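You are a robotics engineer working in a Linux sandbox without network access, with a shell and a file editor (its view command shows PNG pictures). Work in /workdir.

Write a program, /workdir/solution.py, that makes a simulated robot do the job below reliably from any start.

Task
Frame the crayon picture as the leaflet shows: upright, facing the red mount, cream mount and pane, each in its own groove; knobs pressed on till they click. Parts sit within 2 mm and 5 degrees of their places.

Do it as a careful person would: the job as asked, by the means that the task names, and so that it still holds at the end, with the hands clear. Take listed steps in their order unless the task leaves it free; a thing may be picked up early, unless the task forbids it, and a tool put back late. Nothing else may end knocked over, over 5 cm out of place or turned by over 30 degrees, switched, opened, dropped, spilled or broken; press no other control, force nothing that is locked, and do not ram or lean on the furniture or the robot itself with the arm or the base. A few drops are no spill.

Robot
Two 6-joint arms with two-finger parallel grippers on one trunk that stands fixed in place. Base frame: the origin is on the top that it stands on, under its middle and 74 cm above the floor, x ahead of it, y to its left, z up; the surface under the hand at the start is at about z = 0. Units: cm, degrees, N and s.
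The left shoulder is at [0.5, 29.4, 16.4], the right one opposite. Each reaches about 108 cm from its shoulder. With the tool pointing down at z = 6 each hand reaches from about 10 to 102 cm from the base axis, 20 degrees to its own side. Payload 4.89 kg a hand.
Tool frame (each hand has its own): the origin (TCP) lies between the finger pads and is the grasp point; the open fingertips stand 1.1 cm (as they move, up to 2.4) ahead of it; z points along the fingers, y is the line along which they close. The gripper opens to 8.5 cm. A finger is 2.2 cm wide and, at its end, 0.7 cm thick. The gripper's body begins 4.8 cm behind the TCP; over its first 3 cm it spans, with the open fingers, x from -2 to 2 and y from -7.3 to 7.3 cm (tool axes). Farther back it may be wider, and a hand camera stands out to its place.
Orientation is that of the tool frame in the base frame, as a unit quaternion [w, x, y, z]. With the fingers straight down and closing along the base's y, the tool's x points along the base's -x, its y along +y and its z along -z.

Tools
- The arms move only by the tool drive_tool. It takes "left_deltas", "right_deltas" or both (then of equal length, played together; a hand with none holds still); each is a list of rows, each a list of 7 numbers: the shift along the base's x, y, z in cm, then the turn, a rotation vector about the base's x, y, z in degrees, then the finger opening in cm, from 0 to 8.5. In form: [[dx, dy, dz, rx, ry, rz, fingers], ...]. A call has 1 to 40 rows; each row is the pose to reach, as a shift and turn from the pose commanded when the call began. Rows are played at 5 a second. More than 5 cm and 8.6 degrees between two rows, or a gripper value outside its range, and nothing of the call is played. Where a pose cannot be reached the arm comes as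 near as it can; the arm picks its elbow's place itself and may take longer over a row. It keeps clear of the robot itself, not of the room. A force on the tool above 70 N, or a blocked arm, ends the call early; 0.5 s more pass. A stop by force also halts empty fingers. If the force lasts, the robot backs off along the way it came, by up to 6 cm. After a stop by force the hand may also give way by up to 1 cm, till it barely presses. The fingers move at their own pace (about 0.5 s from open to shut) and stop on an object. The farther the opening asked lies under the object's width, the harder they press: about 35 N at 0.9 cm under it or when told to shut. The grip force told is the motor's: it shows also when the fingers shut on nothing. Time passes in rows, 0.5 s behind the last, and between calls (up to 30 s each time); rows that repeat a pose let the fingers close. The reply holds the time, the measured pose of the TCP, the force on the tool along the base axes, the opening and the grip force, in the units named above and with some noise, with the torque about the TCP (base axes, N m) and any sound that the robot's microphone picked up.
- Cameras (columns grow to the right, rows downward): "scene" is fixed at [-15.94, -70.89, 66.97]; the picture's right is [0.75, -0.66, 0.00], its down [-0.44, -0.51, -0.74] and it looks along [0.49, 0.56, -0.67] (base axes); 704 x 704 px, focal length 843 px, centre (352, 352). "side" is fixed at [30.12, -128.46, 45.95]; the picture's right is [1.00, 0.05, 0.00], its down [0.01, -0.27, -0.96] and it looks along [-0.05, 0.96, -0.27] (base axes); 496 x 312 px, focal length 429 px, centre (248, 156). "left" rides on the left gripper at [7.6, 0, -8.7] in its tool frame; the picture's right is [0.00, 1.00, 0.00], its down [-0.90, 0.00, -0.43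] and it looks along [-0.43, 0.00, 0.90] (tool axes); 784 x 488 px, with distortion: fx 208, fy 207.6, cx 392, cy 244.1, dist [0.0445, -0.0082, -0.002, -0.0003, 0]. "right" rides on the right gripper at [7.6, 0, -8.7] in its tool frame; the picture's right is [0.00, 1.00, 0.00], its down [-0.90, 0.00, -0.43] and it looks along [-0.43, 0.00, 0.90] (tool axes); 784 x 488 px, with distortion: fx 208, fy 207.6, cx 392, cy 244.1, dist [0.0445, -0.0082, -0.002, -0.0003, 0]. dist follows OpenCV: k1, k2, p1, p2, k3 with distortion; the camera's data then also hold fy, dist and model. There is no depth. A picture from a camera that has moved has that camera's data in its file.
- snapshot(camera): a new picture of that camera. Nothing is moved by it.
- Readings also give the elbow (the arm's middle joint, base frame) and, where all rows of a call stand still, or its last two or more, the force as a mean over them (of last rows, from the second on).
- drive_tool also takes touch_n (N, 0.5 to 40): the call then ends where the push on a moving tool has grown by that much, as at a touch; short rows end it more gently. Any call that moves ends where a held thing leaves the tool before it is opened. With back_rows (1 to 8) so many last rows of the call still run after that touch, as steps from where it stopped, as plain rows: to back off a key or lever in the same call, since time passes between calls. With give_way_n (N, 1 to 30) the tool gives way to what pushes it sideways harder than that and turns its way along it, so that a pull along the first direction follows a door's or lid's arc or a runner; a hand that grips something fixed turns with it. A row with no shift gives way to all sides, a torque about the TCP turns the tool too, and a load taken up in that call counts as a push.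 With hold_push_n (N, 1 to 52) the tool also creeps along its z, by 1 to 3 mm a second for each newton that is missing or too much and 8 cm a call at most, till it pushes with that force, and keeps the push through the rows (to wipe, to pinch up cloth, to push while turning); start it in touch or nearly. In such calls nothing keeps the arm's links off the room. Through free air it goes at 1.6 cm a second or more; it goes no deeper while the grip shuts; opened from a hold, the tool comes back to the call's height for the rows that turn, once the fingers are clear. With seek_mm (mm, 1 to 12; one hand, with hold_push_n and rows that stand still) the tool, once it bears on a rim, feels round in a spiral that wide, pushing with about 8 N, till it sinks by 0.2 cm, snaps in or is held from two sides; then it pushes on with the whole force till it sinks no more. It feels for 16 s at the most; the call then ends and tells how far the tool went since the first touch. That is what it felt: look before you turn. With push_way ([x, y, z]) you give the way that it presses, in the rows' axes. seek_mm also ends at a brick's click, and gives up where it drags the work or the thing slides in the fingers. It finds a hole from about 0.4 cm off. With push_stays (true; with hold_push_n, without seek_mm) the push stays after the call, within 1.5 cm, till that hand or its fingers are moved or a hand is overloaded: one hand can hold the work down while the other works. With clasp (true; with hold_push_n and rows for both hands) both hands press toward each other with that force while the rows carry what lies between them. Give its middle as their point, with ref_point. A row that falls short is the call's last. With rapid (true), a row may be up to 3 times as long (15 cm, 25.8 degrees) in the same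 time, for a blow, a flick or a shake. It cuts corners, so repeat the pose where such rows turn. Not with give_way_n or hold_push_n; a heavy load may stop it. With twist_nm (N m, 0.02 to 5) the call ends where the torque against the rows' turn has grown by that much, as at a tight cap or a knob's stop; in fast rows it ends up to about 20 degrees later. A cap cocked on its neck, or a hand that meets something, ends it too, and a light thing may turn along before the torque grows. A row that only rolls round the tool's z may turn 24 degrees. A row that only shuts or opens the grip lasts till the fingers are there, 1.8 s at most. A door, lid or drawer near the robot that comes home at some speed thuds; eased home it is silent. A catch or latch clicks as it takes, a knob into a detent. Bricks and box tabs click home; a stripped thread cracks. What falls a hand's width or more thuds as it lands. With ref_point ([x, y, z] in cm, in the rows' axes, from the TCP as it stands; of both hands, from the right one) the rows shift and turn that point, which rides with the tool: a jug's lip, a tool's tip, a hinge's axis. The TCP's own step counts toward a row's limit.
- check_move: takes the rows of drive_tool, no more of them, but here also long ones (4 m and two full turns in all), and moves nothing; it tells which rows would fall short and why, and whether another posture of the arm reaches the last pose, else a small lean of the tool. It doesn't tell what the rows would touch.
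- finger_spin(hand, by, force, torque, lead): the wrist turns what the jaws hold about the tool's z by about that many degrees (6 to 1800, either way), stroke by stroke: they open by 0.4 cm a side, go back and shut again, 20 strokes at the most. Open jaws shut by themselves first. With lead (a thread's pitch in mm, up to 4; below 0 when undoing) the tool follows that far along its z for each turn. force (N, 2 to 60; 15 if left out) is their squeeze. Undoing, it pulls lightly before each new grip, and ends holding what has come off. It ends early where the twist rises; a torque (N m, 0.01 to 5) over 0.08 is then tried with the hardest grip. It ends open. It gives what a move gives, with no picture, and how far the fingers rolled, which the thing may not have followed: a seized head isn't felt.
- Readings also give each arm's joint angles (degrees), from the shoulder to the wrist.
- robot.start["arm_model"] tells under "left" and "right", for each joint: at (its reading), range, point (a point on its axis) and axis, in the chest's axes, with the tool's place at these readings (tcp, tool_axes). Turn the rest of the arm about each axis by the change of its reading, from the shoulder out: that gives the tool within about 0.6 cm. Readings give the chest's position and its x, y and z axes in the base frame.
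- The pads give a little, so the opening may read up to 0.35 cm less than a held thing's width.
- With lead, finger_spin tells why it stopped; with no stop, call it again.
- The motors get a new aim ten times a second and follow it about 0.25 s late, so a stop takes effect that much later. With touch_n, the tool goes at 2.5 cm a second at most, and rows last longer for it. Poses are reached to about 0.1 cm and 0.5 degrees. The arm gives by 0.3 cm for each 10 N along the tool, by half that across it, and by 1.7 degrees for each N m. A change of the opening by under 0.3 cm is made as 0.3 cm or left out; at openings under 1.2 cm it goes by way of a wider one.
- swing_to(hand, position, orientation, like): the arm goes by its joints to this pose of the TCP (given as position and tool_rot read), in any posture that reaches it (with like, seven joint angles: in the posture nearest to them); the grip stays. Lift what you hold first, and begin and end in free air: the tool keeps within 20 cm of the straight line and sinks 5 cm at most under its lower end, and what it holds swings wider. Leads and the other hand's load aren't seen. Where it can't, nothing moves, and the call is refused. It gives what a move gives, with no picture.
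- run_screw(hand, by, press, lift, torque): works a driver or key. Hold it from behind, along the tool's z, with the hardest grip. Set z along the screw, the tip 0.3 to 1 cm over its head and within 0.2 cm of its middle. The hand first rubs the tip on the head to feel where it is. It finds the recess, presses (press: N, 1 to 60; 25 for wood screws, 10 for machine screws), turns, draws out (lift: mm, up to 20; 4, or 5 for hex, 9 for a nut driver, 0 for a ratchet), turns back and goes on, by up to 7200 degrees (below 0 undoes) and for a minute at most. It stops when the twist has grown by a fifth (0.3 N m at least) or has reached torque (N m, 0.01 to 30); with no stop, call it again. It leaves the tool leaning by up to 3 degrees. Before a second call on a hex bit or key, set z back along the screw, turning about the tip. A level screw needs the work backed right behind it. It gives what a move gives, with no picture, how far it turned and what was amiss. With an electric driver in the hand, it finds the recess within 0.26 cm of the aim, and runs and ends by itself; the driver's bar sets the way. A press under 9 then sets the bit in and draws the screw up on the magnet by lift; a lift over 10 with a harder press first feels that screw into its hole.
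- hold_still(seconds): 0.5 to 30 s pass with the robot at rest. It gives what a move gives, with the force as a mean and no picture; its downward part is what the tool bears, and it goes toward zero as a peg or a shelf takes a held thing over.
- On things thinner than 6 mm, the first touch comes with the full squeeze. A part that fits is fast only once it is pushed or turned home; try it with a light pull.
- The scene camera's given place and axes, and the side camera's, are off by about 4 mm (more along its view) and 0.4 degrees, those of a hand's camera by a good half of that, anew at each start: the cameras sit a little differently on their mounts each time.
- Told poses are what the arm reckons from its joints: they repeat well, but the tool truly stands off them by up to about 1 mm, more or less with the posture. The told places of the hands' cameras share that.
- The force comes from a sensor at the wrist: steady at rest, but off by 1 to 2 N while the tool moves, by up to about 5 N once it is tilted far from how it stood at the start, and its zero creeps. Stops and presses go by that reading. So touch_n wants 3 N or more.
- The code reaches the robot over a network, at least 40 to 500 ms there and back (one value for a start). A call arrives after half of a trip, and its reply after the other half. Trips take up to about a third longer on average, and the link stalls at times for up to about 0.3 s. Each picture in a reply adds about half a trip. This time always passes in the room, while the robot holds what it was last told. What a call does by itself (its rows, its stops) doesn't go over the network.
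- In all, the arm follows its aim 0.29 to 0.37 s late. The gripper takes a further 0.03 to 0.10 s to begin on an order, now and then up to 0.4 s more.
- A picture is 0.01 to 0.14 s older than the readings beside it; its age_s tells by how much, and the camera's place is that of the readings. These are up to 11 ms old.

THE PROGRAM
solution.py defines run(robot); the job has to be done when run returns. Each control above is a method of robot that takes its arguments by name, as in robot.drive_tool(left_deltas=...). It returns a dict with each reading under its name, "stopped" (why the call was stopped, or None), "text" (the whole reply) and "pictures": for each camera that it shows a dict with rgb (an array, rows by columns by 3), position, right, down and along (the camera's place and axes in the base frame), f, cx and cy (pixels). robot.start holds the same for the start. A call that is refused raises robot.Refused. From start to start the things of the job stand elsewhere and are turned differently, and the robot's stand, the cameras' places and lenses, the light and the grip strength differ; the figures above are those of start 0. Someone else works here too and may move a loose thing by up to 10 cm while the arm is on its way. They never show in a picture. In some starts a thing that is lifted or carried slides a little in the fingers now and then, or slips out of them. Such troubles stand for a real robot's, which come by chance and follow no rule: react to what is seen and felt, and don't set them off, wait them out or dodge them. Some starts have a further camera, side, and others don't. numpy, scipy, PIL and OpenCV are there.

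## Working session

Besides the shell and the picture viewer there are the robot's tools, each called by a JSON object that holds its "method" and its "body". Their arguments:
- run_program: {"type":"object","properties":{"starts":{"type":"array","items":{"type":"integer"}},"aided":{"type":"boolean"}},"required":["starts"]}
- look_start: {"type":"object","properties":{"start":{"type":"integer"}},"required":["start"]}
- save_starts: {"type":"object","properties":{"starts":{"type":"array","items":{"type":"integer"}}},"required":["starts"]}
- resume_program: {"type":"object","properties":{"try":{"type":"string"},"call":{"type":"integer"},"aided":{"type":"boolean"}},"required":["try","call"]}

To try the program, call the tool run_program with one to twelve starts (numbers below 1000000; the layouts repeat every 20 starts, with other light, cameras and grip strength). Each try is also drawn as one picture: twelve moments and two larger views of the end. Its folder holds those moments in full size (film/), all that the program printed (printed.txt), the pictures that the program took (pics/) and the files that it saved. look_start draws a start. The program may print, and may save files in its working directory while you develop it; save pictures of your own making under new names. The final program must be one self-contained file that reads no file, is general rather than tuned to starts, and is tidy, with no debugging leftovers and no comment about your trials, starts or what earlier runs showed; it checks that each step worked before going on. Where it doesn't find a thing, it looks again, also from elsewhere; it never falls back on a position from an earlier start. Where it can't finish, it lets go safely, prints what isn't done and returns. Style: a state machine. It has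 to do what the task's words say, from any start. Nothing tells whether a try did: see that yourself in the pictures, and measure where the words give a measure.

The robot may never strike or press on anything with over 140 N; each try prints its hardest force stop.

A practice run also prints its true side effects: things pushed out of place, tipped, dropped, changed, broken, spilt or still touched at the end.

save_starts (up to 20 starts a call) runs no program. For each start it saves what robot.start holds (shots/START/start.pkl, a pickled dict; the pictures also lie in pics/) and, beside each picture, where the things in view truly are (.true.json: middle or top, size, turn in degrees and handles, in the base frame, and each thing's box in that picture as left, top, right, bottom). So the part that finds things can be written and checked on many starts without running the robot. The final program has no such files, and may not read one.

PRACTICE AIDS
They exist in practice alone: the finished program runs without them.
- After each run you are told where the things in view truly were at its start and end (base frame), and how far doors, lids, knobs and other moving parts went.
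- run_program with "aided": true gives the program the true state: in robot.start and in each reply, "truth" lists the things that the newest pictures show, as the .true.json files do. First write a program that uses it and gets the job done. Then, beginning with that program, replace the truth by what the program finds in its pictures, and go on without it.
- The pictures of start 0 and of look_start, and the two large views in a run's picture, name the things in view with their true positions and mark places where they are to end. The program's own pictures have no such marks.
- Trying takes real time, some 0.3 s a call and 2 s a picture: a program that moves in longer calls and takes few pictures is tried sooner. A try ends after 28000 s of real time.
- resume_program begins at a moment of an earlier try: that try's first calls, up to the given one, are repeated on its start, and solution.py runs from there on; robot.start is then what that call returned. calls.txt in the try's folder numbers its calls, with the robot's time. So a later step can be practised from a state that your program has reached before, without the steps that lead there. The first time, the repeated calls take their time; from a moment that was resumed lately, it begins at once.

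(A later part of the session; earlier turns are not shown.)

```bash
cd /workdir && sed -n 420,480p src/i_job.py; cat src/c_vision.py
```

```text
        rig.park(OTHER[hand], [rig.posture(hand, scoop.entry())])
        rig.reach(hand, [scoop.entry(back) for back in (4, 6, 9)], SCOOP_OPENING)
        rig.straight(hand, scoop.entry(3.5))
        touched = rig.straight(hand, scoop.entry(), 0.3, touch_n=4)
        if touched and not within(rig.tool(hand), scoop.entry(), 0.4, 3):
            raise Trouble(f"the fingers met something at the {self.part.name}")
        angles, tools = zip(*scoop.arc(30))
        if rig.drive(hand, tools) or rig.straight(hand, scoop.tool(angles[-1], 0, 3.0), 0.4, touch_n=4):
            raise Trouble(f"the {self.part.name} did not rise")
        rig.straight(hand, scoop.tool(angles[-1], 0, 3.0, SCOOP_OPENING / 2 - 0.1))
        self.take(scoop.hinged(angles[-1]) @ inverse(scoop.edge) @ self.part.world(), 0.2)
        self.lift_clear()
        return State.EXAMINE

    # The end

    def inspect(self):
        """Look at the finished frame from several sides, and note what is not in its place."""
        frame, scout = self.frame, self.scout
        for hand in HANDS:
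            self.rig.park(hand)
        views = scout.look_around(carry(frame.foot.pose, grid((-11, 11), 0, (2, 18.5))), 22, 3)
        scout.track(frame.foot, views, FOOT_SIGMA, FOOT_SPREAD)
        for index, part in enumerate(frame.parts):
            part.pivot = part.shape.centre
            if scout.fit(part, views, telling(part, SEAT_SIGMA)) < 0.3 or not frame.fits(part, index):
                self.faults.append(f"the {part.name} is not seen in its place")
        return State.RETIRE

    def retire(self):
        """Put down what a hand still has, draw the hands clear and tell what is not done."""
        rig, placed = self.rig, len(self.frame.parts) if self.frame else 0
        for step in (self.unload, self.free_hands, *(lambda hand=hand: rig.park(hand) for hand in HANDS)):
            try:
                step()
            except (Trouble, rig.robot.Refused) as trouble:
                self.faults.append(str(trouble))
        self.faults += [f"the {name} is not put in" for name in ORDER[placed:]]
        print("Not done: " + "; ".join(self.faults) if self.faults else "The picture is framed.")
        return State.DONE

    def unload(self):
        if self.part and self.part.parent in HANDS:
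            try:
                self.lift_clear()
                self.set_down()
            finally:
                if self.part.parent in HANDS:
                    self.rig.lower(self.hand, 45, 0.4, 4)
                    self.let_go(self.width + RELEASE_OPENING)


def run(robot):
    Job(robot).run()


# --------------------------------------------------------------------------
# Pictures, and fitting shapes to their edges
# --------------------------------------------------------------------------

CAMERA_MOUNT = shift(7.6, 0, -8.75) @ turn(y=-25.5) @ turn(z=90)
PROFILE_STEP = 0.5
UNIT_STEPS = [nudge(1e-3 * row) for row in np.eye(6)]


def fingertip(opening):
    """How far the fingertips stand ahead of the TCP."""
    return 5.715 * np.sqrt(1 - (opening / 11.43 - 0.103) ** 2) - 3.285


def gripper_boxes(opening):
    """What the gripper hides, in the tool frame."""
    half, tip = opening / 2, fingertip(opening)
    boxes = [box(3.9, 4.5, (-16, -6.8)), box(2.0, 4.5, (-8, -4.8))]
    for side in (-1, 1):
        boxes += [box(1.15, (side * half, side * (half + 0.8)), (tip - 4, tip + 0.03)),
                  box(1.15, (side * (half + 0.7), side * (half + 1.6)), (tip - 4, tip - 0.3)),
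                  box(2.0, (side * half, side * (half + 3.4)), (-8, tip - 3.5)),
                  box(2.0, (side * half, side * 7.4), (-8, tip - 5.5))]
    return boxes


class Unknown:
    """A pose that pictures can correct; sigma tells how far it may be from its guess."""

    def __init__(self, pose, sigma=(0,) * 6):
        self.pose, self.pivot = pose, np.eye(4)
        self.expect(sigma)

    def expect(self, sigma):
        self.guess, self.sigma = self.pose.copy(), np.array(sigma, float)

    def stepped(self, step):
        return self.pose @ about(self.pivot, step)

    def strayed(self):
        return gap(self.guess @ self.pivot, self.pose @ self.pivot)


class Thing(Unknown):
    """A shape whose pose is given in the room, on its parent thing, or in a hand's tool frame."""

    def __init__(self, name, pose, parent=None):
        super().__init__(pose)
        self.name, self.shape, self.parent = name, SHAPES[name], parent

    def world(self, tools=None):
        if self.parent in HANDS:
            return tools[self.parent] @ self.pose
        return self.pose if self.parent is None else self.parent.world() @ self.pose


class View:
    """One picture of a hand camera, with both hands as they stood."""

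    def __init__(self, picture, hand, tools, openings, mount):
        self.hand, self.tools, self.openings, self.mount = hand, tools, openings, mount
        self.offset = Unknown(np.eye(4))
        self.focal = np.array([picture["f"], picture.get("fy", picture["f"])])
        self.centre = np.array([picture["cx"], picture["cy"]]) - 0.5
        self.dist = picture.get("dist", np.zeros(5))
        self.rgb = np.asarray(picture["rgb"], np.float32)
        smooth = cv2.GaussianBlur(self.rgb, (0, 0), 0.6)
        self.tone = 12 * np.sqrt(smooth + 20)
        grain = self.tone - cv2.GaussianBlur(self.tone, (0, 0), 1.5)
        self.faint = 0.5 + 1.2 * float(np.median(np.abs(grain)))
        self.colours = None

    def tool(self, hand):
        return self.tools[hand] @ self.offset.pose if hand == self.hand else self.tools[hand]

    def camera(self):
        return self.tool(self.hand) @ self.mount.pose

    def seen(self, thing):
        """The thing's pose in the camera's axes."""
        return inverse(self.camera()) @ thing.world({hand: self.tool(hand) for hand in HANDS})

    def pixels(self, points):
        """Pixels of points given in the camera's axes; far outside for what is out of view."""
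        depth = np.maximum(points[..., 2], 1e-6)
        x, y = points[..., 0] / depth, points[..., 1] / depth
        ahead = x * x + y * y < 4.5
        x, y = np.where(ahead, x, 0), np.where(ahead, y, 0)
        r2 = x * x + y * y
        k1, k2, p1, p2, k3 = self.dist
        radial = 1 + r2 * (k1 + r2 * (k2 + r2 * k3))
        u = x * radial + 2 * p1 * x * y + p2 * (r2 + 2 * x * x)
        v = y * radial + 2 * p2 * x * y + p1 * (r2 + 2 * y * y)
        return np.where(ahead[..., None], np.stack([u, v], -1) * self.focal + self.centre, -1e3)

    def inside(self, pixels, margin=4):
        size = np.array(self.rgb.shape[1::-1])
        return np.all((pixels > margin) & (pixels < size - 1 - margin), axis=-1)

    def depth(self, rays, things):
        """How many of its own lengths each ray (camera axes) runs till it meets a gripper or a thing."""
        to_camera = inverse(self.camera())
        solids = [(to_camera @ self.tool(h), gripper_boxes(self.openings[h]), 0.05) for h in HANDS]
        solids += [(self.seen(thing), thing.shape.solids, 0.04) for thing in things]
        return np.min([first_hit(rays, *solid) for solid in solids], axis=0)

    def hidden(self, points, things, own=None):
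        """Which points (camera axes) lie behind a gripper, one of the things or their own thing."""
        blocked = self.depth(points, things) < 1 - 0.3 / np.linalg.norm(points, axis=-1)
        return blocked | (first_hit(points, self.seen(own), own.shape.solids, -0.03) < 1) if own else blocked


def first_hit(rays, pose, boxes, grow):
    eye, runs = inverse(pose)[:3, 3], pose[:3, :3].T @ rays.reshape(-1, 3).T
    reciprocal = 1 / np.where(np.abs(runs) < 1e-9, 1e-9, runs)
    nearest = np.full(runs.shape[1], 1e3)
    for low, high in boxes:
        a, b = (low - grow - eye)[:, None] * reciprocal, (high + grow - eye)[:, None] * reciprocal
        enter, leave = np.minimum(a, b).max(0), np.maximum(a, b).min(0)
        nearest = np.where((enter < leave) & (enter > 0), np.minimum(enter, nearest), nearest)
    return nearest.reshape(rays.shape[:-1])


def sample(image, pixels):
    """Bilinear values of an image at an array of pixels."""
    count = pixels[..., 0].size
    padded = np.zeros((-(-count // 1024) * 1024, 2), np.float32)
    padded[:count] = pixels.reshape(-1, 2)
    values = cv2.remap(image, padded.reshape(-1, 1024, 2), None, cv2.INTER_LINEAR,
                       borderMode=cv2.BORDER_REPLICATE)
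    return values.reshape((-1,) + image.shape[2:])[:count].reshape(pixels.shape[:-1] + image.shape[2:])


class Trace:
    """The visible edges of one thing in one view, and the contrast found across them."""

    def __init__(self, view, thing, things, reach):
        self.view, self.thing = view, thing
        pose = view.seen(thing)
        edges = thing.shape.edges(inverse(pose)[:3, 3])
        spans = np.linalg.norm(edges[:, 1] - edges[:, 0], axis=1)
        ranges = np.linalg.norm(carry(pose, edges.mean(1)), axis=1)
        counts = np.clip(np.round(spans / ranges * view.focal[0] / 7), 1, 30).astype(int)
        self.edge = np.repeat(np.arange(len(edges)), counts)
        along = np.concatenate([(np.arange(n) + 0.5) / n for n in counts])
        start, run = edges[self.edge, 0], (edges[:, 1] - edges[:, 0])[self.edge]
        points = start + run * along[:, None]
        half = 0.4 * run / counts[self.edge, None]
        ends = np.stack([carry(pose, points - half), carry(pose, points + half)])
        tips = view.pixels(ends)
        tangent = tips[1] - tips[0]
        length = np.linalg.norm(tangent, axis=1)
        keep = view.inside(tips).all(0) & (length > 1.0)
        keep &= ~view.hidden(ends, [t for t in things if t is not thing], thing).any(0)
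        self.points, self.edge, tangent = points[keep], self.edge[keep], tangent[keep]
        self.way = np.abs(run[keep]).argmax(1)
        self.normal = tangent[:, ::-1] * (1, -1) / length[keep, None]
        self.origin = self.project()
        self.weight = np.minimum(length[keep] / 5, 1) / self.crowding(length[keep]) ** 2
        self.offsets = np.arange(-reach, reach + 0.01, PROFILE_STEP)
        self.profile = self.contrast(tangent) if keep.any() else np.zeros((0, len(self.offsets)))

    def crowding(self, lengths):
        """For each sample, about how many edges run too close beside it to be told apart."""
        between = self.origin[None] - self.origin[:, None]
        across = np.abs(np.einsum("ijk,ik->ij", between, self.normal))
        beside = np.linalg.norm(between, axis=-1) < np.hypot(across, 0.63 * lengths[None])
        beside &= (self.edge[None] != self.edge[:, None]) & (np.abs(self.normal @ self.normal.T) > 0.9)
        return 1 + np.sum(beside * np.clip(3.2 - across, 0, 1), axis=1)

    def contrast(self, tangent):
        offsets = np.r_[self.offsets[0] - PROFILE_STEP, self.offsets, self.offsets[-1] + PROFILE_STEP]
        strip = (self.origin[:, None, None] + offsets[None, :, None, None] * self.normal[:, None, None]
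                 + np.linspace(-0.5, 0.5, 5)[None, None, :, None] * tangent[:, None, None])
        tones = sample(self.view.tone, strip).mean(2)
        return np.linalg.norm(tones[:, 2:] - tones[:, :-2], axis=-1) / np.sqrt(3)

    def project(self):
        return self.view.pixels(carry(self.view.seen(self.thing), self.points))

    def moved(self):
        """How far each sample has gone across its edge since the picture was read."""
        return np.sum((self.project() - self.origin) * self.normal, axis=1)

    def slopes(self, unknowns):
        """Pixels across each edge for a unit step in each of the unknowns' six ways."""
        base, result = self.moved(), np.zeros((len(self.points), 6 * len(unknowns)))
        for index, unknown in enumerate(unknowns):
            if unknown in (self.thing, self.thing.parent, self.view.offset, self.view.mount):
                pose = unknown.pose
                for way in np.flatnonzero(unknown.sigma):
                    unknown.pose = unknown.stepped(UNIT_STEPS[way])
                    result[:, 6 * index + way] = (self.moved() - base) * 1e3
                    unknown.pose = pose
        return result

    def peaks(self):
        """Places across each edge where the contrast peaks, and how clear each peak is."""
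        left, middle, right = self.profile[:, :-2], self.profile[:, 1:-1], self.profile[:, 2:]
        is_peak = (middle > left) & (middle >= right)
        bend = np.minimum(left - 2 * middle + right, -1e-6)
        places = self.offsets[1:-1] + PROFILE_STEP * np.clip(0.5 * (left - right) / bend, -1, 1)
        rival = 0.25 * ndimage.maximum_filter1d(middle, 13, axis=1)
        clear = middle ** 2 / (middle ** 2 + (1.5 * self.view.faint) ** 2 + rival ** 2)
        return places, np.where(is_peak, clear, 0)

    def match(self, width):
        """Each sample's distance to the best peak within about width pixels, and its worth."""
        places, clear = self.peaks()
        apart = places - self.moved()[:, None]
        worth = clear / (1 + (apart / width) ** 2) ** 2
        best = worth.argmax(1)[:, None]
        return np.take_along_axis(apart, best, 1)[:, 0], np.take_along_axis(worth, best, 1)[:, 0]


def agreement(traces, unseen=0.0):
    """How well the pictures show the traced edges, from 0 to 1. Edges of each direction count alike."""
    ways, weights = (np.concatenate([getattr(t, name) for t in traces] + [[]]) for name in ("way", "weight"))
    if weights.sum() < 4:
        return unseen
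    worth = np.concatenate([t.match(2.0)[1] for t in traces if len(t.points)])
    amounts = np.bincount(ways.astype(int), weights)
    return float(np.average(worth, weights=weights / np.maximum(amounts, 12)[ways.astype(int)]))


def support(thing, views, things, unseen=0.0):
    return agreement([Trace(view, thing, things, 6) for view in views], unseen)


def search(thing, views, things, spread):
    """Move a thing to where its edges meet the most contrast, within spread (six half ranges)."""
    ways = np.flatnonzero(spread)
    spread, kept = np.array(spread, float)[ways], thing.sigma
    thing.sigma = np.isin(np.arange(6), ways).astype(float)
    traces = [Trace(view, thing, things, 24) for view in views]
    slopes = np.vstack([t.slopes([thing])[:, ways] for t in traces])
    thing.sigma = kept
    if len(slopes) < 4:
        return
    weight = np.concatenate([t.weight for t in traces])
    ridges = np.vstack([np.pad(t.peaks()[1], ((0, 0), (1, 1))) for t in traces])
    rows, middle = np.arange(len(slopes)), ridges.shape[1] // 2
    chance = np.random.default_rng(0)
    starts = np.vstack([np.zeros(len(ways)), chance.uniform(-1, 1, (2500, len(ways)))])
    for blur, scatter in ((2.0, 0.2), (1.3, 0.07), (0.8, 0.025), (0.8, 0)):
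        kernel = np.exp(-0.5 * (np.arange(-12, 13) * PROFILE_STEP / blur) ** 2)
        padded = np.pad(ridges, ((0, 0), (12, 12)))
        field = np.max([k * padded[:, i:i + ridges.shape[1]] for i, k in enumerate(kernel)], axis=0)
        columns = np.round((starts * spread) @ slopes.T / PROFILE_STEP).astype(int) + middle
        scores = field[rows, np.clip(columns, 0, 2 * middle)] @ weight / weight.sum()
        best = starts[np.argsort(0.01 * (starts ** 2).sum(1) - scores)[:25]]
        starts = np.vstack([best, np.repeat(best, 50, 0) + chance.normal(0, scatter, (1250, len(ways)))])
    step = np.zeros(6)
    step[ways] = best[0] * spread
    thing.pose = thing.stepped(nudge(step))


def refine(fitted, views, things, widths=(2.0, 1.2, 0.8)):
    """Least-squares fit of all free poses to the edges; returns each fitted thing's support."""
    unknowns = list(fitted) + [v.offset for v in views] + list({id(v.mount): v.mount for v in views}.values())
    unknowns = [u for u in unknowns if u.sigma.any()]
    sigma = np.concatenate([u.sigma for u in unknowns] + [np.zeros(0)])
    free = sigma > 0
    for width in widths:
        traces = [Trace(view, thing, things, 6) for view in views for thing in fitted]
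        traces = [t for t in traces if len(t.points)]
        if not traces or not free.any():
            break
        slopes = np.vstack([t.slopes(unknowns) for t in traces])[:, free]
        for _ in range(4):
            apart, worth = map(np.concatenate, zip(*[t.match(width) for t in traces]))
            weight = worth * np.concatenate([t.weight for t in traces]) / 0.7 ** 2
            off = np.concatenate([u.strayed() for u in unknowns])[free]
            normal = slopes.T @ (slopes * weight[:, None]) + np.diag(sigma[free] ** -2)
            step = np.zeros(len(sigma))
            step[free] = np.linalg.solve(normal, slopes.T @ (weight * apart) - off / sigma[free] ** 2)
            for unknown, own_step in zip(unknowns, step.reshape(-1, 6)):
                unknown.pose = unknown.stepped(nudge(own_step))
    return [agreement([t for t in traces if t.thing is thing]) for thing in fitted]
```

```bash
cd /workdir && cat src/f_rig.py
```

```text
# --------------------------------------------------------------------------
# Moving and looking
# --------------------------------------------------------------------------

ROOM_MARGIN, LOAD_MARGIN, OWN_MARGIN, ARM_MARGIN = 1.2, 0.5, 4.3, 4.0
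FARTHEST_X = 68.0
DOWN = turn(y=180)
PARKING = ((46, 33, 40), (52, 38, 42), (54, 46, 44), (44, 52, 42), (40, 28, 46), (30, 62, 42), (40, 34, 56))


def split_pose(pose):
    """A tool pose as x, y, z, the two parts of its swing from straight down, and its yaw."""
    axis = np.cross(-UP, pose[:3, 2])
    swing = axis[:2] / max(np.linalg.norm(axis), 1e-9) * np.degrees(np.arccos(np.clip(-pose[2, 2], -1, 1)))
    return np.r_[pose[:3, 3], swing, yaw_of(turn(*-swing) @ pose @ inverse(DOWN))]


def join_pose(values):
    return rigid(values[:3]) @ turn(*values[3:5]) @ turn(z=values[5]) @ DOWN


def strides(waypoints, shift_step, turn_step):
    """Tool poses along a chain of split poses, easing in and out of each leg."""
    poses = []
    for start, end in zip(waypoints, waypoints[1:]):
        size = max(np.linalg.norm((end - start)[:3]) / shift_step,
                   (np.linalg.norm((end - start)[3:5]) + abs(end[5] - start[5])) / turn_step)
        if size > 1e-3:
            speeds = np.r_[0.5, np.ones(int(size)), 0.5]
            poses += [join_pose(start + (end - start) * t) for t in np.cumsum(speeds) / speeds.sum()]
    return poses


def shortest_chain(nodes, passable):
    """The shortest chain of split poses from the first to the second with only passable legs, or None."""
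    legs = nodes[:, None] - nodes[None]
    efforts, passed = np.linalg.norm(legs[..., :3], axis=-1) + np.linalg.norm(legs[..., 3:], axis=-1) / 6 + 3, set()
    for _ in range(150):
        previous, chain = csgraph.dijkstra(efforts, indices=0, return_predecessors=True)[1], [1]
        while chain[0] > 0:
            chain.insert(0, previous[chain[0]])
        if chain[0] < 0:
            break
        for leg in zip(chain, chain[1:]):
            if leg not in passed and not passable(nodes[list(leg)]):
                efforts[leg] = np.inf
                break
            passed.add(leg)
        else:
            return nodes[chain]
    return None


def parkings(hand):
    return [hand_pose((x, SIDE[hand] * y, z), 0) for x, y, z in PARKING]


def with_sag(load, pads):
    """A load's spheres with a margin, and again as far down as it may slide between the pads."""
    sag = np.clip((load[:, 2] + load[:, 3]).max() - pads[:, 2].min(), 0, 3)
    return np.vstack([load + (0, 0, -depth, LOAD_MARGIN) for depth in (0, sag)])


class Rig:
    """The robot with its latest readings, and what is known of the things around it."""

    def __init__(self, robot):
        self.robot, self.reading, self.things, self.clicks = robot, robot.start, [], 0
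        self.mounts = {hand: Unknown(CAMERA_MOUNT) for hand in HANDS}
        self.grips = {hand: min(self.opening(hand), 8.5) for hand in HANDS}
        self.shoulders = {hand: np.add(robot.start["arm_model"][hand]["point"][0], robot.start["chest position"])
                          for hand in HANDS}

    # Readings

    def tool(self, hand):
        w, x, y, z = self.reading[hand + "_tool_rot"]
        return rigid(self.reading[hand + "_position"], Rotation.from_quat([x, y, z, w]).as_matrix())

    def tools(self):
        return {hand: self.tool(hand) for hand in HANDS}

    def opening(self, hand):
        return self.reading[hand + "_grip_width"]

    def force(self, hand):
        return np.array(self.reading[hand + "_ft_force"])

    def load(self, hand):
        return next((thing for thing in self.things if thing.parent == hand), None)

    def look(self, hand):
        picture = self.robot.snapshot(camera=hand)["pictures"][hand]
        axes = Rotation.from_matrix(np.c_[picture["right"], picture["down"], picture["along"]]).as_matrix()
        tools = self.tools()
        tools[hand][:3, :3] = axes @ CAMERA_MOUNT[:3, :3].T
        return View(picture, hand, tools, {h: self.opening(h) for h in HANDS}, self.mounts[hand])

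    # Plain moves

    def rows(self, hand, poses, start):
        return [[float(v) for v in (*(pose[:3, 3] - start[:3, 3]), *rotvec(pose[:3, :3] @ start[:3, :3].T),
                                    self.grips[hand])] for pose in poses]

    def drive(self, hand, poses, grip=None, **options):
        """Play the poses; returns why the robot stopped early, or None."""
        if grip is not None:
            self.grips[hand] = grip
        poses, start = list(poses) + [poses[-1]], self.tool(hand)
        while poses:
            turned = [np.linalg.norm(gap(start, pose)[3:]) > 160 for pose in poses[:40]]
            count = turned.index(True) if any(turned) else len(turned)
            self.reading = self.robot.drive_tool(**{hand + "_deltas": self.rows(hand, poses[:count], start)}, **options)
            self.clicks += bool(re.search(r"heard:.*(snap|click)", self.reading["text"]))
            if self.reading["stopped"]:
                return self.reading["stopped"]
            poses, start = poses[count:], poses[count - 1]
        return None

    def straight(self, hand, goal, step=1.5, **options):
        """Go in a straight line, step cm a row."""
        start, end = split_pose(self.tool(hand)), split_pose(goal)
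        end[5] = start[5] + wrap(end[5] - start[5])
        return self.drive(hand, strides([start, end], step, 4) or [goal], **options)

    def settle(self, hand, goal, point=(0, 0, 0)):
        """Take out the little by which a move misses its goal, at a point given in the tool frame."""
        for _ in range(6):
            tool = self.tool(hand)
            miss = carry(goal, point) - carry(tool, point)
            if np.abs(gap(tool, goal)[3:]).max() > 0.5:
                self.straight(hand, goal)
            elif np.abs(miss * (1, 1, 0.4)).max() > 0.05:
                self.drive(hand, [shift(*0.7 * miss) @ tool])
            else:
                break

    def lower(self, hand, depth, step, force):
        """Go straight down, step cm a row; True if a touch of that force ended the move."""
        count = int(np.ceil(max(depth, 0.01) / step))
        poses = [shift(z=-depth * (row + 1) / count) @ self.tool(hand) for row in range(count)]
        return self.drive(hand, poses, touch_n=force) is not None

    def lift(self, hand, height, step=1.0, **options):
        return self.straight(hand, shift(z=height) @ self.tool(hand), step, **options)

    def back_off(self, hand, distance, **options):
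        return self.straight(hand, self.tool(hand) @ shift(z=-distance), 1.0, **options)

    def set_grip(self, hand, opening):
        self.drive(hand, [self.tool(hand)] * 3, opening)

    # Moves that keep clear of things

    def posture(self, hand, tool=None, opening=None):
        return Posture(self.shoulders[hand], self.tool(hand) if tool is None else tool,
                       self.opening(hand) if opening is None else opening)

    def others(self, hand, tool=None):
        """Spheres over the other arm and what it holds, as it stands or with its tool at a pose."""
        other, load = OTHER[hand], self.load(OTHER[hand])
        tool = self.tool(other) if tool is None else tool
        posture = self.posture(other, tool)
        held = [place_spheres(tool @ load.pose, load.shape.spheres())] if load else []
        return np.vstack([posture.spheres, posture.pads] + held)

    def room(self, spheres, but=None):
        """How far the spheres are from the table and from all things that no hand holds."""
        gaps = [box_gap(spheres, thing.world(), thing.shape.bulk) for thing in self.things
                if thing is not but and thing.parent not in HANDS]
        return min(gaps + [(spheres[:, 2] - spheres[:, 3]).min()])

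    def clearance(self, hand, tool, opening, others=None, load=None, working_on=None, margin=ROOM_MARGIN):
        """The room to spare (cm) with the tool at a pose; load is spheres in the tool frame.

        The hand may touch the thing that it is working on, and its pads are then left out.
        """
        posture = self.posture(hand, tool, opening)
        if not posture.reached:
            return -99.0
        links = np.vstack([posture.root[4:], posture.middle]) + (0, 0, 0, margin)
        end = (posture.end if working_on else np.vstack([posture.end, posture.pads])) + (0, 0, 0, margin)
        body = np.vstack([posture.spheres, posture.pads])
        spare = [posture.own_gap() - OWN_MARGIN, FARTHEST_X - (body[:, 0] + body[:, 3]).max()]
        if load is not None:
            load = place_spheres(tool, load)
            spare.append(sphere_gap(load, posture.root) - 2.0)
            body = np.vstack([body, load])
            end = end if working_on else np.vstack([end, with_sag(load, posture.pads)])
        spare.append(sphere_gap(body, TRUNK))
        if others is not None:
            spare.append(sphere_gap(body, others) - ARM_MARGIN)
        if working_on and working_on.parent not in HANDS:
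            spare.append(box_gap(links, working_on.world(), working_on.shape.bulk))
        return min(spare + [self.room(np.vstack([links, end]), working_on)])

    def route(self, hand, goal, opening=None, other_tool=None):
        """A chain of split poses that leads the hand clear of everything to goal, or None."""
        opening = max(self.opening(hand), opening or 0)
        others, thing = self.others(hand, other_tool), self.load(hand)
        load = place_spheres(thing.pose, thing.shape.spheres()) if thing else None
        start, end = split_pose(self.tool(hand)), split_pose(goal)
        first, last = self.posture(hand), self.posture(hand, goal)
        sweep = SIDE[hand] * (last.heading - first.heading) - (last.roll - first.roll)
        end[5] = start[5] + sweep + wrap(end[5] - start[5] - sweep)

        def spare(pose):
            return self.clearance(hand, pose, opening, others, load)

        ends = [(pose, max(spare(pose), -5.0)) for pose in (self.tool(hand), goal)]
        if ends[1][1] < -0.6:
            return None

        def free(pose):
            """Straight above a tight end, the way may be as tight as there."""
            aside = [np.linalg.norm((pose - at)[:2, 3]) + np.linalg.norm(gap(at, pose)[3:]) / 8 for at, _ in ends]
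            return spare(pose) >= min(0.0, *(room + 0.5 * away for (_, room), away in zip(ends, aside))) - 0.1

        def passable(leg):
            poses = strides(leg, 1.5, 6)
            return all(free(pose) for first in (2, 0, 4, 1, 3) for pose in poses[first::5])

        chance, nodes = np.random.default_rng(1), [start, end]
        risen = [np.r_[at[:2], max(start[2], end[2]) + rise, at[3:]]
                 for at in (start, end) for rise in (0, 2, 5, 8, 13, 19, 26)]
        loose = chance.normal(np.linspace(start, end, 70) + (0, 0, 7, 0, 0, 0), (10, 10, 7, 6, 6, 15))
        for more in ([], risen, loose):
            nodes += [node for node in more if free(join_pose(node))]
            if (chain := shortest_chain(np.array(nodes), passable)) is not None:
                return chain
        return None

    def travel(self, hand, goal, grip=None):
        """Go to a pose through free air; False if there is no clear way."""
        chain = self.route(hand, goal, grip)
        if chain is None:
            return False
        pace = (2.5, 6.0) if self.load(hand) else (4.0, 8.0)
        stopped = self.drive(hand, strides(chain, *pace) or [goal], grip)
        off = gap(self.tool(hand), goal)
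        if stopped or np.linalg.norm(off[:3]) > 0.6 or np.linalg.norm(off[3:]) > 2:
            raise Trouble(f"the {hand} arm did not arrive ({stopped or 'it fell short'})")
        return True

    def travel_to_any(self, hand, goals, grip=None):
        return any(self.travel(hand, goal, grip) for goal in goals)

    def reach(self, hand, goals, grip=None):
        """Go to the first of the poses that has a clear way, if need be after the other hand has made room."""
        for goal in goals:
            if self.travel(hand, goal, grip):
                return
            for aside in parkings(OTHER[hand]):
                if self.route(hand, goal, grip, aside) is not None and self.travel(OTHER[hand], aside):
                    if self.travel(hand, goal, grip):
                        return
        raise Trouble(f"the {hand} arm has no clear way")

    def park(self, hand, keep_off=()):
        """Take a hand out of the way, and off the other arm's postures that are to come."""
        other = OTHER[hand]

        def go(hand, keep_off):
            others = np.vstack([self.others(hand)] + [posture.spheres for posture in keep_off])
            poses = [pose for pose in parkings(hand) if self.clearance(hand, pose, 8.5) > 0]
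            poses.sort(key=lambda pose: -min(sphere_gap(self.posture(hand, pose).spheres, others), 9))
            return self.travel_to_any(hand, poses)

        if not (go(hand, keep_off) or not self.load(other) and go(other, ()) and go(hand, keep_off)):
            raise Trouble(f"the {hand} arm has no clear way aside")

    def vantages(self, hand, points, facings, distance, keep_off=None):
        """Clear poses, best first, whose camera sees all the points from about one of the facings."""
        chance, count, centre = np.random.default_rng(2), 12000, np.mean(points, axis=0)
        facings = np.array(facings, float) / np.linalg.norm(facings, axis=1, keepdims=True)
        wanted = facings[chance.integers(len(facings), size=count)]
        ways = wanted + chance.normal(0, 1, (count, 3)) * chance.uniform(0.05, 0.5, (count, 1))
        ways /= np.linalg.norm(ways, axis=1, keepdims=True)
        ranges = distance * chance.uniform(0.9, 1.5, count)
        swings = chance.normal(0, 1, (count, 3)) * (1, 1, 0) * chance.uniform(0, 30, (count, 1))
        yaws = chance.uniform(-180, 180, (count, 1)) * UP
        axes = (Rotation.from_rotvec(swings, degrees=True) * Rotation.from_rotvec(yaws, degrees=True)).as_matrix()
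        axes = axes @ DOWN[:3, :3]
        eyes = centre + ways * ranges[:, None]
        seen = (np.array(points)[None] - eyes[:, None]) @ (axes @ CAMERA_MOUNT[:3, :3])
        across, down = (seen[..., i] / np.maximum(seen[..., 2], 1e-6) for i in (0, 1))
        fits = np.all((np.abs(across) < 1.2) & (down > -0.95) & (down < 0.08), axis=1)
        cost = (np.degrees(np.arccos(np.clip(np.sum(ways * wanted, 1), -1, 1))) + 40 * ranges / distance
                + 0.3 * np.linalg.norm(swings, axis=1) + 10 * np.abs(across).max(1))
        others = self.others(hand) if keep_off is None else keep_off
        order = np.flatnonzero(fits)[np.argsort(cost[fits])]
        poses = (rigid(eyes[index] - axes[index] @ CAMERA_MOUNT[:3, 3], axes[index]) for index in order[:1500])
        return itertools.islice((pose for pose in poses if abs(self.posture(hand, pose).roll) < 150
                                 and self.clearance(hand, pose, self.opening(hand), others) > 1.5), 8)
```

```bash
cd /workdir && cat src/g_scout.py
```

```text
# --------------------------------------------------------------------------
# Keeping track of the things
# --------------------------------------------------------------------------

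LEVEL = np.array([1, 1, 0, 0, 0, 0.0])
TURNED = np.array([0, 0, 0, 0, 0, 1.0])
POSTURE_ERROR = np.array([0.08, 0.08, 0.08, 0.1, 0.1, 0.1])
FREE_SIGMA, FREE_STRIDE = np.array([0.4, 0.4, 0.4, 4, 4, 4]), np.array([1, 1, 1, 6, 6, 6.0])
PADS, SLIDES = shift(z=1.4), np.array([1, 0, 1, 0, 1, 0])
HELD_SIGMA, ASKEW = np.array([0.25, 0.03, 0.2, 0.4, 1.2, 0.4]), np.array([0, 0.1, 0, 2, 0, 2])
SEAT_SIGMA = np.array([0.1, 0.08, 0.08, 0.4, 0.3, 0.7])
OVERVIEWS = (((42, 32, 38, 0), (38, 8, 38, 0)), ((36, 24, 42, 0), (46, 14, 36, -40)),
             ((48, 34, 44, 25), (32, 4, 42, 0)))


class Lost(Trouble):
    """A thing is not where it was last seen."""

    def __init__(self, thing):
        super().__init__(f"the {thing.name} is not where it was")
        self.thing = thing


def face_points(heights, half=6.0):
    return grid(np.linspace(-half, half, 9), 0, heights)


def sky(picture, views):
    """How much sky the picture has where it should; a face that is not seen counts as neither way."""
    views = [view for view in views if inverse(view.seen(picture))[1, 3] > 4]
    share = colour_share("sky", picture, face_points((9.5, 10.2, 10.9)), views, [])
    return 0.2 if share is None else share


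def flips(part):
    """The part's pose, and the three that fill the same box the other ways round."""
    return [part.pose @ about(part.shape.centre, turn(*axis)) for axis in np.vstack([np.zeros(3), 180 * np.eye(3)])]


def between_pads(part):
    """The nearest pose in the tool frame in which a held part lies square between the pads."""
    across = part.pose[:3, np.abs(part.pose[1, :3]).argmax()]
    square = Rotation.align_vectors([(0, 1, 0)], [across * np.sign(across[1])])[0].as_matrix()
    pose = about(PADS, rigid(rotation=square)) @ part.pose
    return shift(y=-(pose @ part.shape.centre)[1, 3]) @ pose


def telling(part, sigma):
    """Six amounts without the turns, if the part is too round to show them."""
    return np.array(sigma, float) * (1, 1, 1, *[part.name != "knob"] * 3)


def alike(first, second):
    return first.name == second.name or first.name in SHEETS and second.name in SHEETS


def pinched(shape, pose, opening):
    """Whether a shape with that pose in the tool frame lies against both pads."""
    tip = fingertip(opening)
    pads = [grid((-1, 0, 1), side * opening / 2, tip - np.arange(0.2, 3.5, 0.5)) for side in (-1, 1)]
    return all(box_gap(np.c_[pad, np.full(len(pad), 0.25)], pose, shape.bulk) < 0 for pad in pads)


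class Scout:
    """Looks for the things with the hands' cameras."""

    def __init__(self, rig):
        self.rig, self.rounds, self.slots = rig, 0, []

    def overview(self):
        """Pictures of the whole table, from other places each time."""
        rig, views = self.rig, []
        for hand in HANDS:
            if not rig.things:
                rig.lift(hand, max(38 - rig.tool(hand)[2, 3], 0), 4)
            rig.park(hand)
        for hand in HANDS:
            for x, y, z, yaw in OVERVIEWS[self.rounds % len(OVERVIEWS)]:
                rig.travel(hand, hand_pose((x, SIDE[hand] * y, z), SIDE[hand] * yaw))
                views.append(rig.look(hand))
                views[-1].offset.expect(POSTURE_ERROR)
            rig.park(hand)
        self.rounds += 1
        return views

    def look_at(self, hand, points, facings, distance):
        """A list with a picture of the points from about one of the facings, if the hand can get there."""
        if not self.rig.travel_to_any(hand, self.rig.vantages(hand, points, facings, distance)):
            return []
        view = self.rig.look(hand)
        view.offset.expect(POSTURE_ERROR)
        return [view]

    def fit(self, thing, views, sigma, spread=None):
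        """Fit a thing where it was or, if clearly better, within spread; returns a score from 0 to 1."""
        things, starts, fits = self.rig.things, [thing.pose], []
        if spread is not None:
            search(thing, views, things, spread)
            starts.append(thing.pose)
        for start, bonus in zip(starts, (0.04, 0)):
            thing.pose = start
            thing.expect(sigma)
            fits.append((refine([thing], views, things)[0] + bonus, thing.pose, start))
        _, thing.pose, thing.guess = max(fits, key=lambda fit: fit[0])
        return refine([thing], views, things, (0.8,))[0] * min(2 * looks_right(thing, views, things), 1)

    def fit_best(self, thing, starts, views, sigma, spread=None):
        """Fit a thing from each of several starts, of which the first is the likeliest; returns the best score."""
        fits = []
        for index, thing.pose in enumerate(starts):
            fits.append((self.fit(thing, views, sigma, spread) + 0.03 * (index == 0), thing.pose))
        score, thing.pose = max(fits, key=lambda fit: fit[0])
        thing.expect(sigma)
        return score

    def best_along(self, thing, poses, views, count):
        """Of a row of poses, those at which the thing's edges are best shown."""
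        rates = np.array([support(thing, views, self.rig.things) for thing.pose in poses])
        peaks = np.flatnonzero(rates == ndimage.maximum_filter1d(rates, 7))
        return [poses[index] for index in peaks[np.argsort(-rates[peaks])][:count]]

    def track(self, thing, views, sigma, spread, least=0.4):
        """Bring a thing's pose up to date."""
        before = thing.pose
        if self.fit(thing, views, sigma, spread) < least:
            thing.pose = before
            raise Lost(thing)

    def track_seated(self, part, views):
        """Fit a part where it was put in or, if clearly better, higher up."""
        seat, part.pivot = part.pose, part.shape.centre
        seated = self.fit(part, views, telling(part, SEAT_SIGMA)) + 0.12, part.pose
        starts = self.best_along(part, [shift(z=rise) @ seat for rise in np.arange(0.3, 6, 0.15)], views, 2)
        raised = self.fit_best(part, starts, views, telling(part, 2 * SEAT_SIGMA)), part.pose
        score, part.pose = max(seated, raised, key=lambda fit: fit[0])
        if score < 0.5:
            part.pose = seat
            raise Lost(part)

    def glance(self, hand):
        """Check that the foot and the boards stand where they did, as far as a camera shows them."""
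        view, things = self.rig.look(hand), self.rig.things
        for thing in things:
            if thing.name in ("foot", "board") and Trace(view, thing, things, 6).weight.sum() > 30:
                before = thing.pose
                score, thing.pose = self.fit(thing, [view], LEVEL + TURNED, LEVEL + 2 * TURNED), before
                if score < 0.45:
                    raise Lost(thing)

    def sightings(self, name, top, yaws, count, rest=np.eye(4)):
        """Things of one shape anywhere on the table, as pairs of a score and the thing, best first."""
        found = [Thing(name, pose) for pose in top.candidates(SHAPES[name], rest, yaws, count)]
        scores = [self.fit(thing, top.views, LEVEL + 3 * TURNED, LEVEL + 4 * TURNED) for thing in found]
        return sorted(((s, t) for s, t in zip(scores, found) if s > 0.42), key=lambda pair: -pair[0])

    def survey(self):
        """Find the foot, the leaflet and the two boards with what they bear."""
        self.rig.things = []
        top = TopView(self.overview())
        found = {name: self.sightings(name, top, np.arange(*span, 3), count) for name, span, count in
                 (("foot", (0, 180), 3), ("leaflet", (-45, 46), 2), ("board", (0, 180), 6))}
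        for name, sightings in found.items():
            if not sightings:
                raise Trouble(f"no {name} is to be seen")
        boards = [(score, Thing("board", board.pose @ turn(z=yaw))) for score, board in found["board"] for yaw in (0, 180)]

        def cradled(board):
            return [Thing(name, pose, board) for name, pose in CRADLES]

        def slotted(board):
            return [Thing("pane", pose, board) for pose in SLOTS]

        def parts_score(score, board):
            return score * np.mean([looks_right(part, top.views, []) for part in cradled(board)])

        def sheets_score(score, board):
            for sheet in (sheets := slotted(board)):
                sheet.expect((0.2, 0.1, 0, 3, 0, 0))
            return score * np.mean(refine(sheets, top.views, []))

        parts_board = max(boards, key=lambda pair: parts_score(*pair))[1]
        boards = [pair for pair in boards if np.linalg.norm(gap(pair[1].pose, parts_board.pose)[:3]) > 22]
        if not boards:
            raise Trouble("only one board is to be seen")
        sheet_board = max(boards, key=lambda pair: sheets_score(*pair))[1]
        self.rig.things = [found["foot"][0][1], found["leaflet"][0][1], parts_board, sheet_board,
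                           *cradled(parts_board), *slotted(sheet_board)]
        self.slots = [Thing("slot", pose, sheet_board) for pose in SLOTS]

    def calibrate(self, hand, foot):
        """Find how a camera sits on its hand, from pictures of the foot at several turns and heights."""
        rig, views = self.rig, []
        rig.park(OTHER[hand], [rig.posture(hand, hand_pose(foot.pose[:3, 3] + (0, 0, 20), 0))])
        for yaw, height in ((80, 22), (0, 12), (-90, 24), (-160, 14)):
            goals = [hand_pose((*foot.pose[:2, 3], height + rise), SIDE[hand] * yaw) @ shift(x=-4)
                     for rise in (0, 4, 8, 13)]
            if rig.travel_to_any(hand, goals):
                views.append(rig.look(hand))
        if len(views) < 3:
            raise Trouble("the foot cannot be looked at from enough sides")
        for view in views:
            view.offset.expect(POSTURE_ERROR / 2)
        mount = rig.mounts[hand]
        mount.pose = CAMERA_MOUNT
        mount.expect((0.3, 0.3, 0.3, 0.4, 0.4, 0.4))
        fitted = [thing for thing in rig.things if thing.name in ("foot", "board")]
        for thing in fitted:
            thing.expect((0.5, 0.5, 0.03, 0, 0, 1))
        refine(fitted, views, rig.things, (4, 3, 2, 1.2, 0.8))
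        mount.expect(np.zeros(6))
        if min(support(foot, [view], rig.things) for view in views) < 0.4:
            raise Lost(foot)

    def name_sheets(self, sheets):
        """Tell the four sheets apart by their looks, and give each the picture's facing."""
        rig, board, views = self.rig, sheets[0].parent, []
        hand = "left" if board.pose[1, 3] > 0 else "right"
        corners = carry(board.pose, grid((-8.5, 8.5), (-10.5, 8.1), 12))
        for side in (1, -1):
            views += self.look_at(hand, corners, [board.pose[:3, :3] @ (0, side, 1.1)], 24)
        if not views:
            raise Trouble("the sheets cannot be looked at")
        self.track(board, views, 0.5 * LEVEL + TURNED, LEVEL + 2 * TURNED)
        for sheet in sheets:
            self.track(sheet, views, (0.2, 0.1, 0.04, 2, 0, 0.5), (0.3, 0.2, 0, 5, 0, 0), least=0.25)

        def share(colour, sheet, points):
            return colour_share(colour, sheet, points, views, []) or 0.0

        def drawing(sheet, yaw):
            return sky(Thing("picture", sheet.world() @ turn(z=yaw)), views)

        def framed(sheet):
            window = Thing("cream mount", sheet.pose, board)
            window.shape = Shape(window.shape.lines)
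            return support(window, views, [])

        scores = [(1 - share("wood", s, face_points((3, 4.5, 6))) + max(drawing(s, 0), drawing(s, 180)) - framed(s),
                   3 * share("red", s, face_points(11.4)), 2 * framed(s), 0) for s in sheets]
        names = max(itertools.permutations(range(4)), key=lambda order: sum(s[i] for s, i in zip(scores, order)))
        picture = sheets[names.index(0)]
        facing = 0 if drawing(picture, 0) > drawing(picture, 180) else 180
        for sheet, index in zip(sheets, names):
            sheet.name, sheet.shape, sheet.pose = SHEETS[index], SHAPES[SHEETS[index]], sheet.pose @ turn(z=facing)

    def relocate(self, views):
        """Find the foot, the boards and the leaflet again, wherever they have been moved."""
        top = TopView(views)
        for thing in self.rig.things:
            if thing.name in ("foot", "board", "leaflet"):
                before, yaws = thing.pose, yaw_of(thing.pose) + np.arange(-60, 61, 3)
                starts = [pose for pose in top.candidates(thing.shape, np.eye(4), yaws, 6) if within(before, pose, 18, 90)]
                if self.fit_best(thing, [before] + starts, views, LEVEL + 3 * TURNED, LEVEL + 4 * TURNED) < 0.35:
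                    thing.pose = before
                    raise Lost(thing)

    def look_around(self, points, distance, count):
        """Slanting pictures of some points from several sides."""
        centre = np.mean(points, axis=0)
        hand = "left" if centre[1] > 0 else "right"
        views, bearings = [], np.radians(50 * self.rounds + np.arange(count) * 360 / count)
        for bearing in bearings:
            views += self.look_at(hand, points, [(np.cos(bearing), np.sin(bearing), 1.2)], distance)
        return views

    def find(self, part, views, likely):
        """Find a part however it lies; likely lists poses where it may well be."""
        shape, known = part.shape, [thing for thing in self.rig.things if thing is not part] + self.slots
        near = carry(part.world() @ shape.centre, (0, 0, 0)) * (1, 1, 0)
        views = views + self.look_around(near + grid((-7, 7), (-7, 7), 4), 27, 3)
        poses = np.concatenate([likely, resting_poses(shape, near, 150000)])
        guesses = hunt(shape, [Evidence(view, known) for view in views], poses, shape.centre, FREE_STRIDE, 5)
        before = part.world()
        part.parent, part.pivot = None, shape.centre
        fits = [(self.fit_best(part, [guess], views, FREE_SIGMA), part.pose) for guess in guesses + likely]
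        twins = [thing.world() @ thing.shape.centre for thing in known if alike(thing, part)]

        def own(pose):
            return all(np.linalg.norm((pose @ shape.centre - twin)[:3, 3]) > 0.45 for twin in twins)

        for _, part.pose in sorted((fit for fit in fits if own(fit[1])), key=lambda fit: -fit[0])[:2]:
            if self.look_closely(part, known) > 0.5 and own(part.pose):
                return
        part.pose = before
        raise Lost(part)

    def look_closely(self, part, known):
        """Fit a part in all six ways to close pictures, and tell which way round it is; returns the score."""
        shape = part.shape
        views = self.look_around(carry(part.pose, shape.corners), 11 + 0.6 * np.ptp(shape.corners, axis=0).max(), 3)
        if len(views) < 2:
            return 0.0
        if part.name == "knob":
            centre = rigid(carry(part.pose @ shape.centre, (0, 0, 0)))
            turns = [turn(), turn(x=180)] + [turn(z=yaw) @ turn(x=90) for yaw in range(0, 360, 30)]
            return self.fit_best(part, [centre @ way @ inverse(shape.centre) for way in turns], views,
                                 (0.3, 0.3, 0.3, 8, 8, 0), (0.5, 0.5, 0.5, 0, 0, 0))
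        steps = np.random.default_rng(5).normal(0, 1, (6000, 6)) * FREE_STRIDE
        guesses = hunt(shape, [Evidence(view, known) for view in views], part.pose @ about(shape.centre, nudges(steps)),
                       shape.centre, FREE_STRIDE / 2, 3)
        self.fit_best(part, [part.pose] + guesses, views, FREE_SIGMA, FREE_STRIDE * 0.6)
        if part.name == "post":
            return self.fit_best(part, flips(part), views, FREE_SIGMA, (0.3, 0.3, 3, 0, 0, 0))
        if part.name == "picture":
            part.pose = max(flips(part), key=lambda pose: sky(Thing("picture", pose), views))
        else:
            part.pose = max(flips(part), key=lambda pose: pose[2, 2])
        return self.fit(part, views, FREE_SIGMA)

    def track_held(self, part, views, wide=False):
        """Bring a held part's pose up to date: it may have slid or turned between the pads."""
        things, tool, opening = self.rig.things, views[0].tools[part.parent], views[0].openings[part.parent]
        before = part.pose = between_pads(part)
        part.pivot = inverse(before) @ PADS
        sigma = telling(part, HELD_SIGMA)
        if part.name == "post" and opening < 1.2:
            sigma[[1, 5]] = 0.3, 4

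        def held(poses):
            return [pose for pose in poses if pinched(part.shape, pose, opening)]

        def fit(starts):
            score = self.fit_best(part, starts, views, sigma, 2 * sigma * SLIDES)
            if part.name in SHEETS:
                score = self.fit(part, views, np.maximum(sigma, ASKEW / 2), ASKEW)
            return score * len(held([part.pose]))

        slides = [shift(*tool[2, :3] * (-depth, 0, -depth)) @ before for depth in np.arange(0, 6, 0.12)]
        score = fit(self.best_along(part, held(slides) or [before], views, 2))
        if score < 0.55 and part.name != "knob" or wide:
            spread = (2, 0, 2, 0, 25, 0) if wide else (1, 0, 1.5, 0, 8, 0)
            guesses = tool @ before @ about(part.pivot, nudges(np.random.default_rng(6).normal(0, spread, (6000, 6))))
            evidence = [Evidence(view, [thing for thing in things if thing is not part]) for view in views]
            guesses = inverse(tool) @ hunt(part.shape, evidence, guesses, part.pivot, FREE_STRIDE * SLIDES / 2, 3)
            score = fit([part.pose] + held(guesses))
        if score < 0.42:
            part.pose = before
            raise Lost(part)
```

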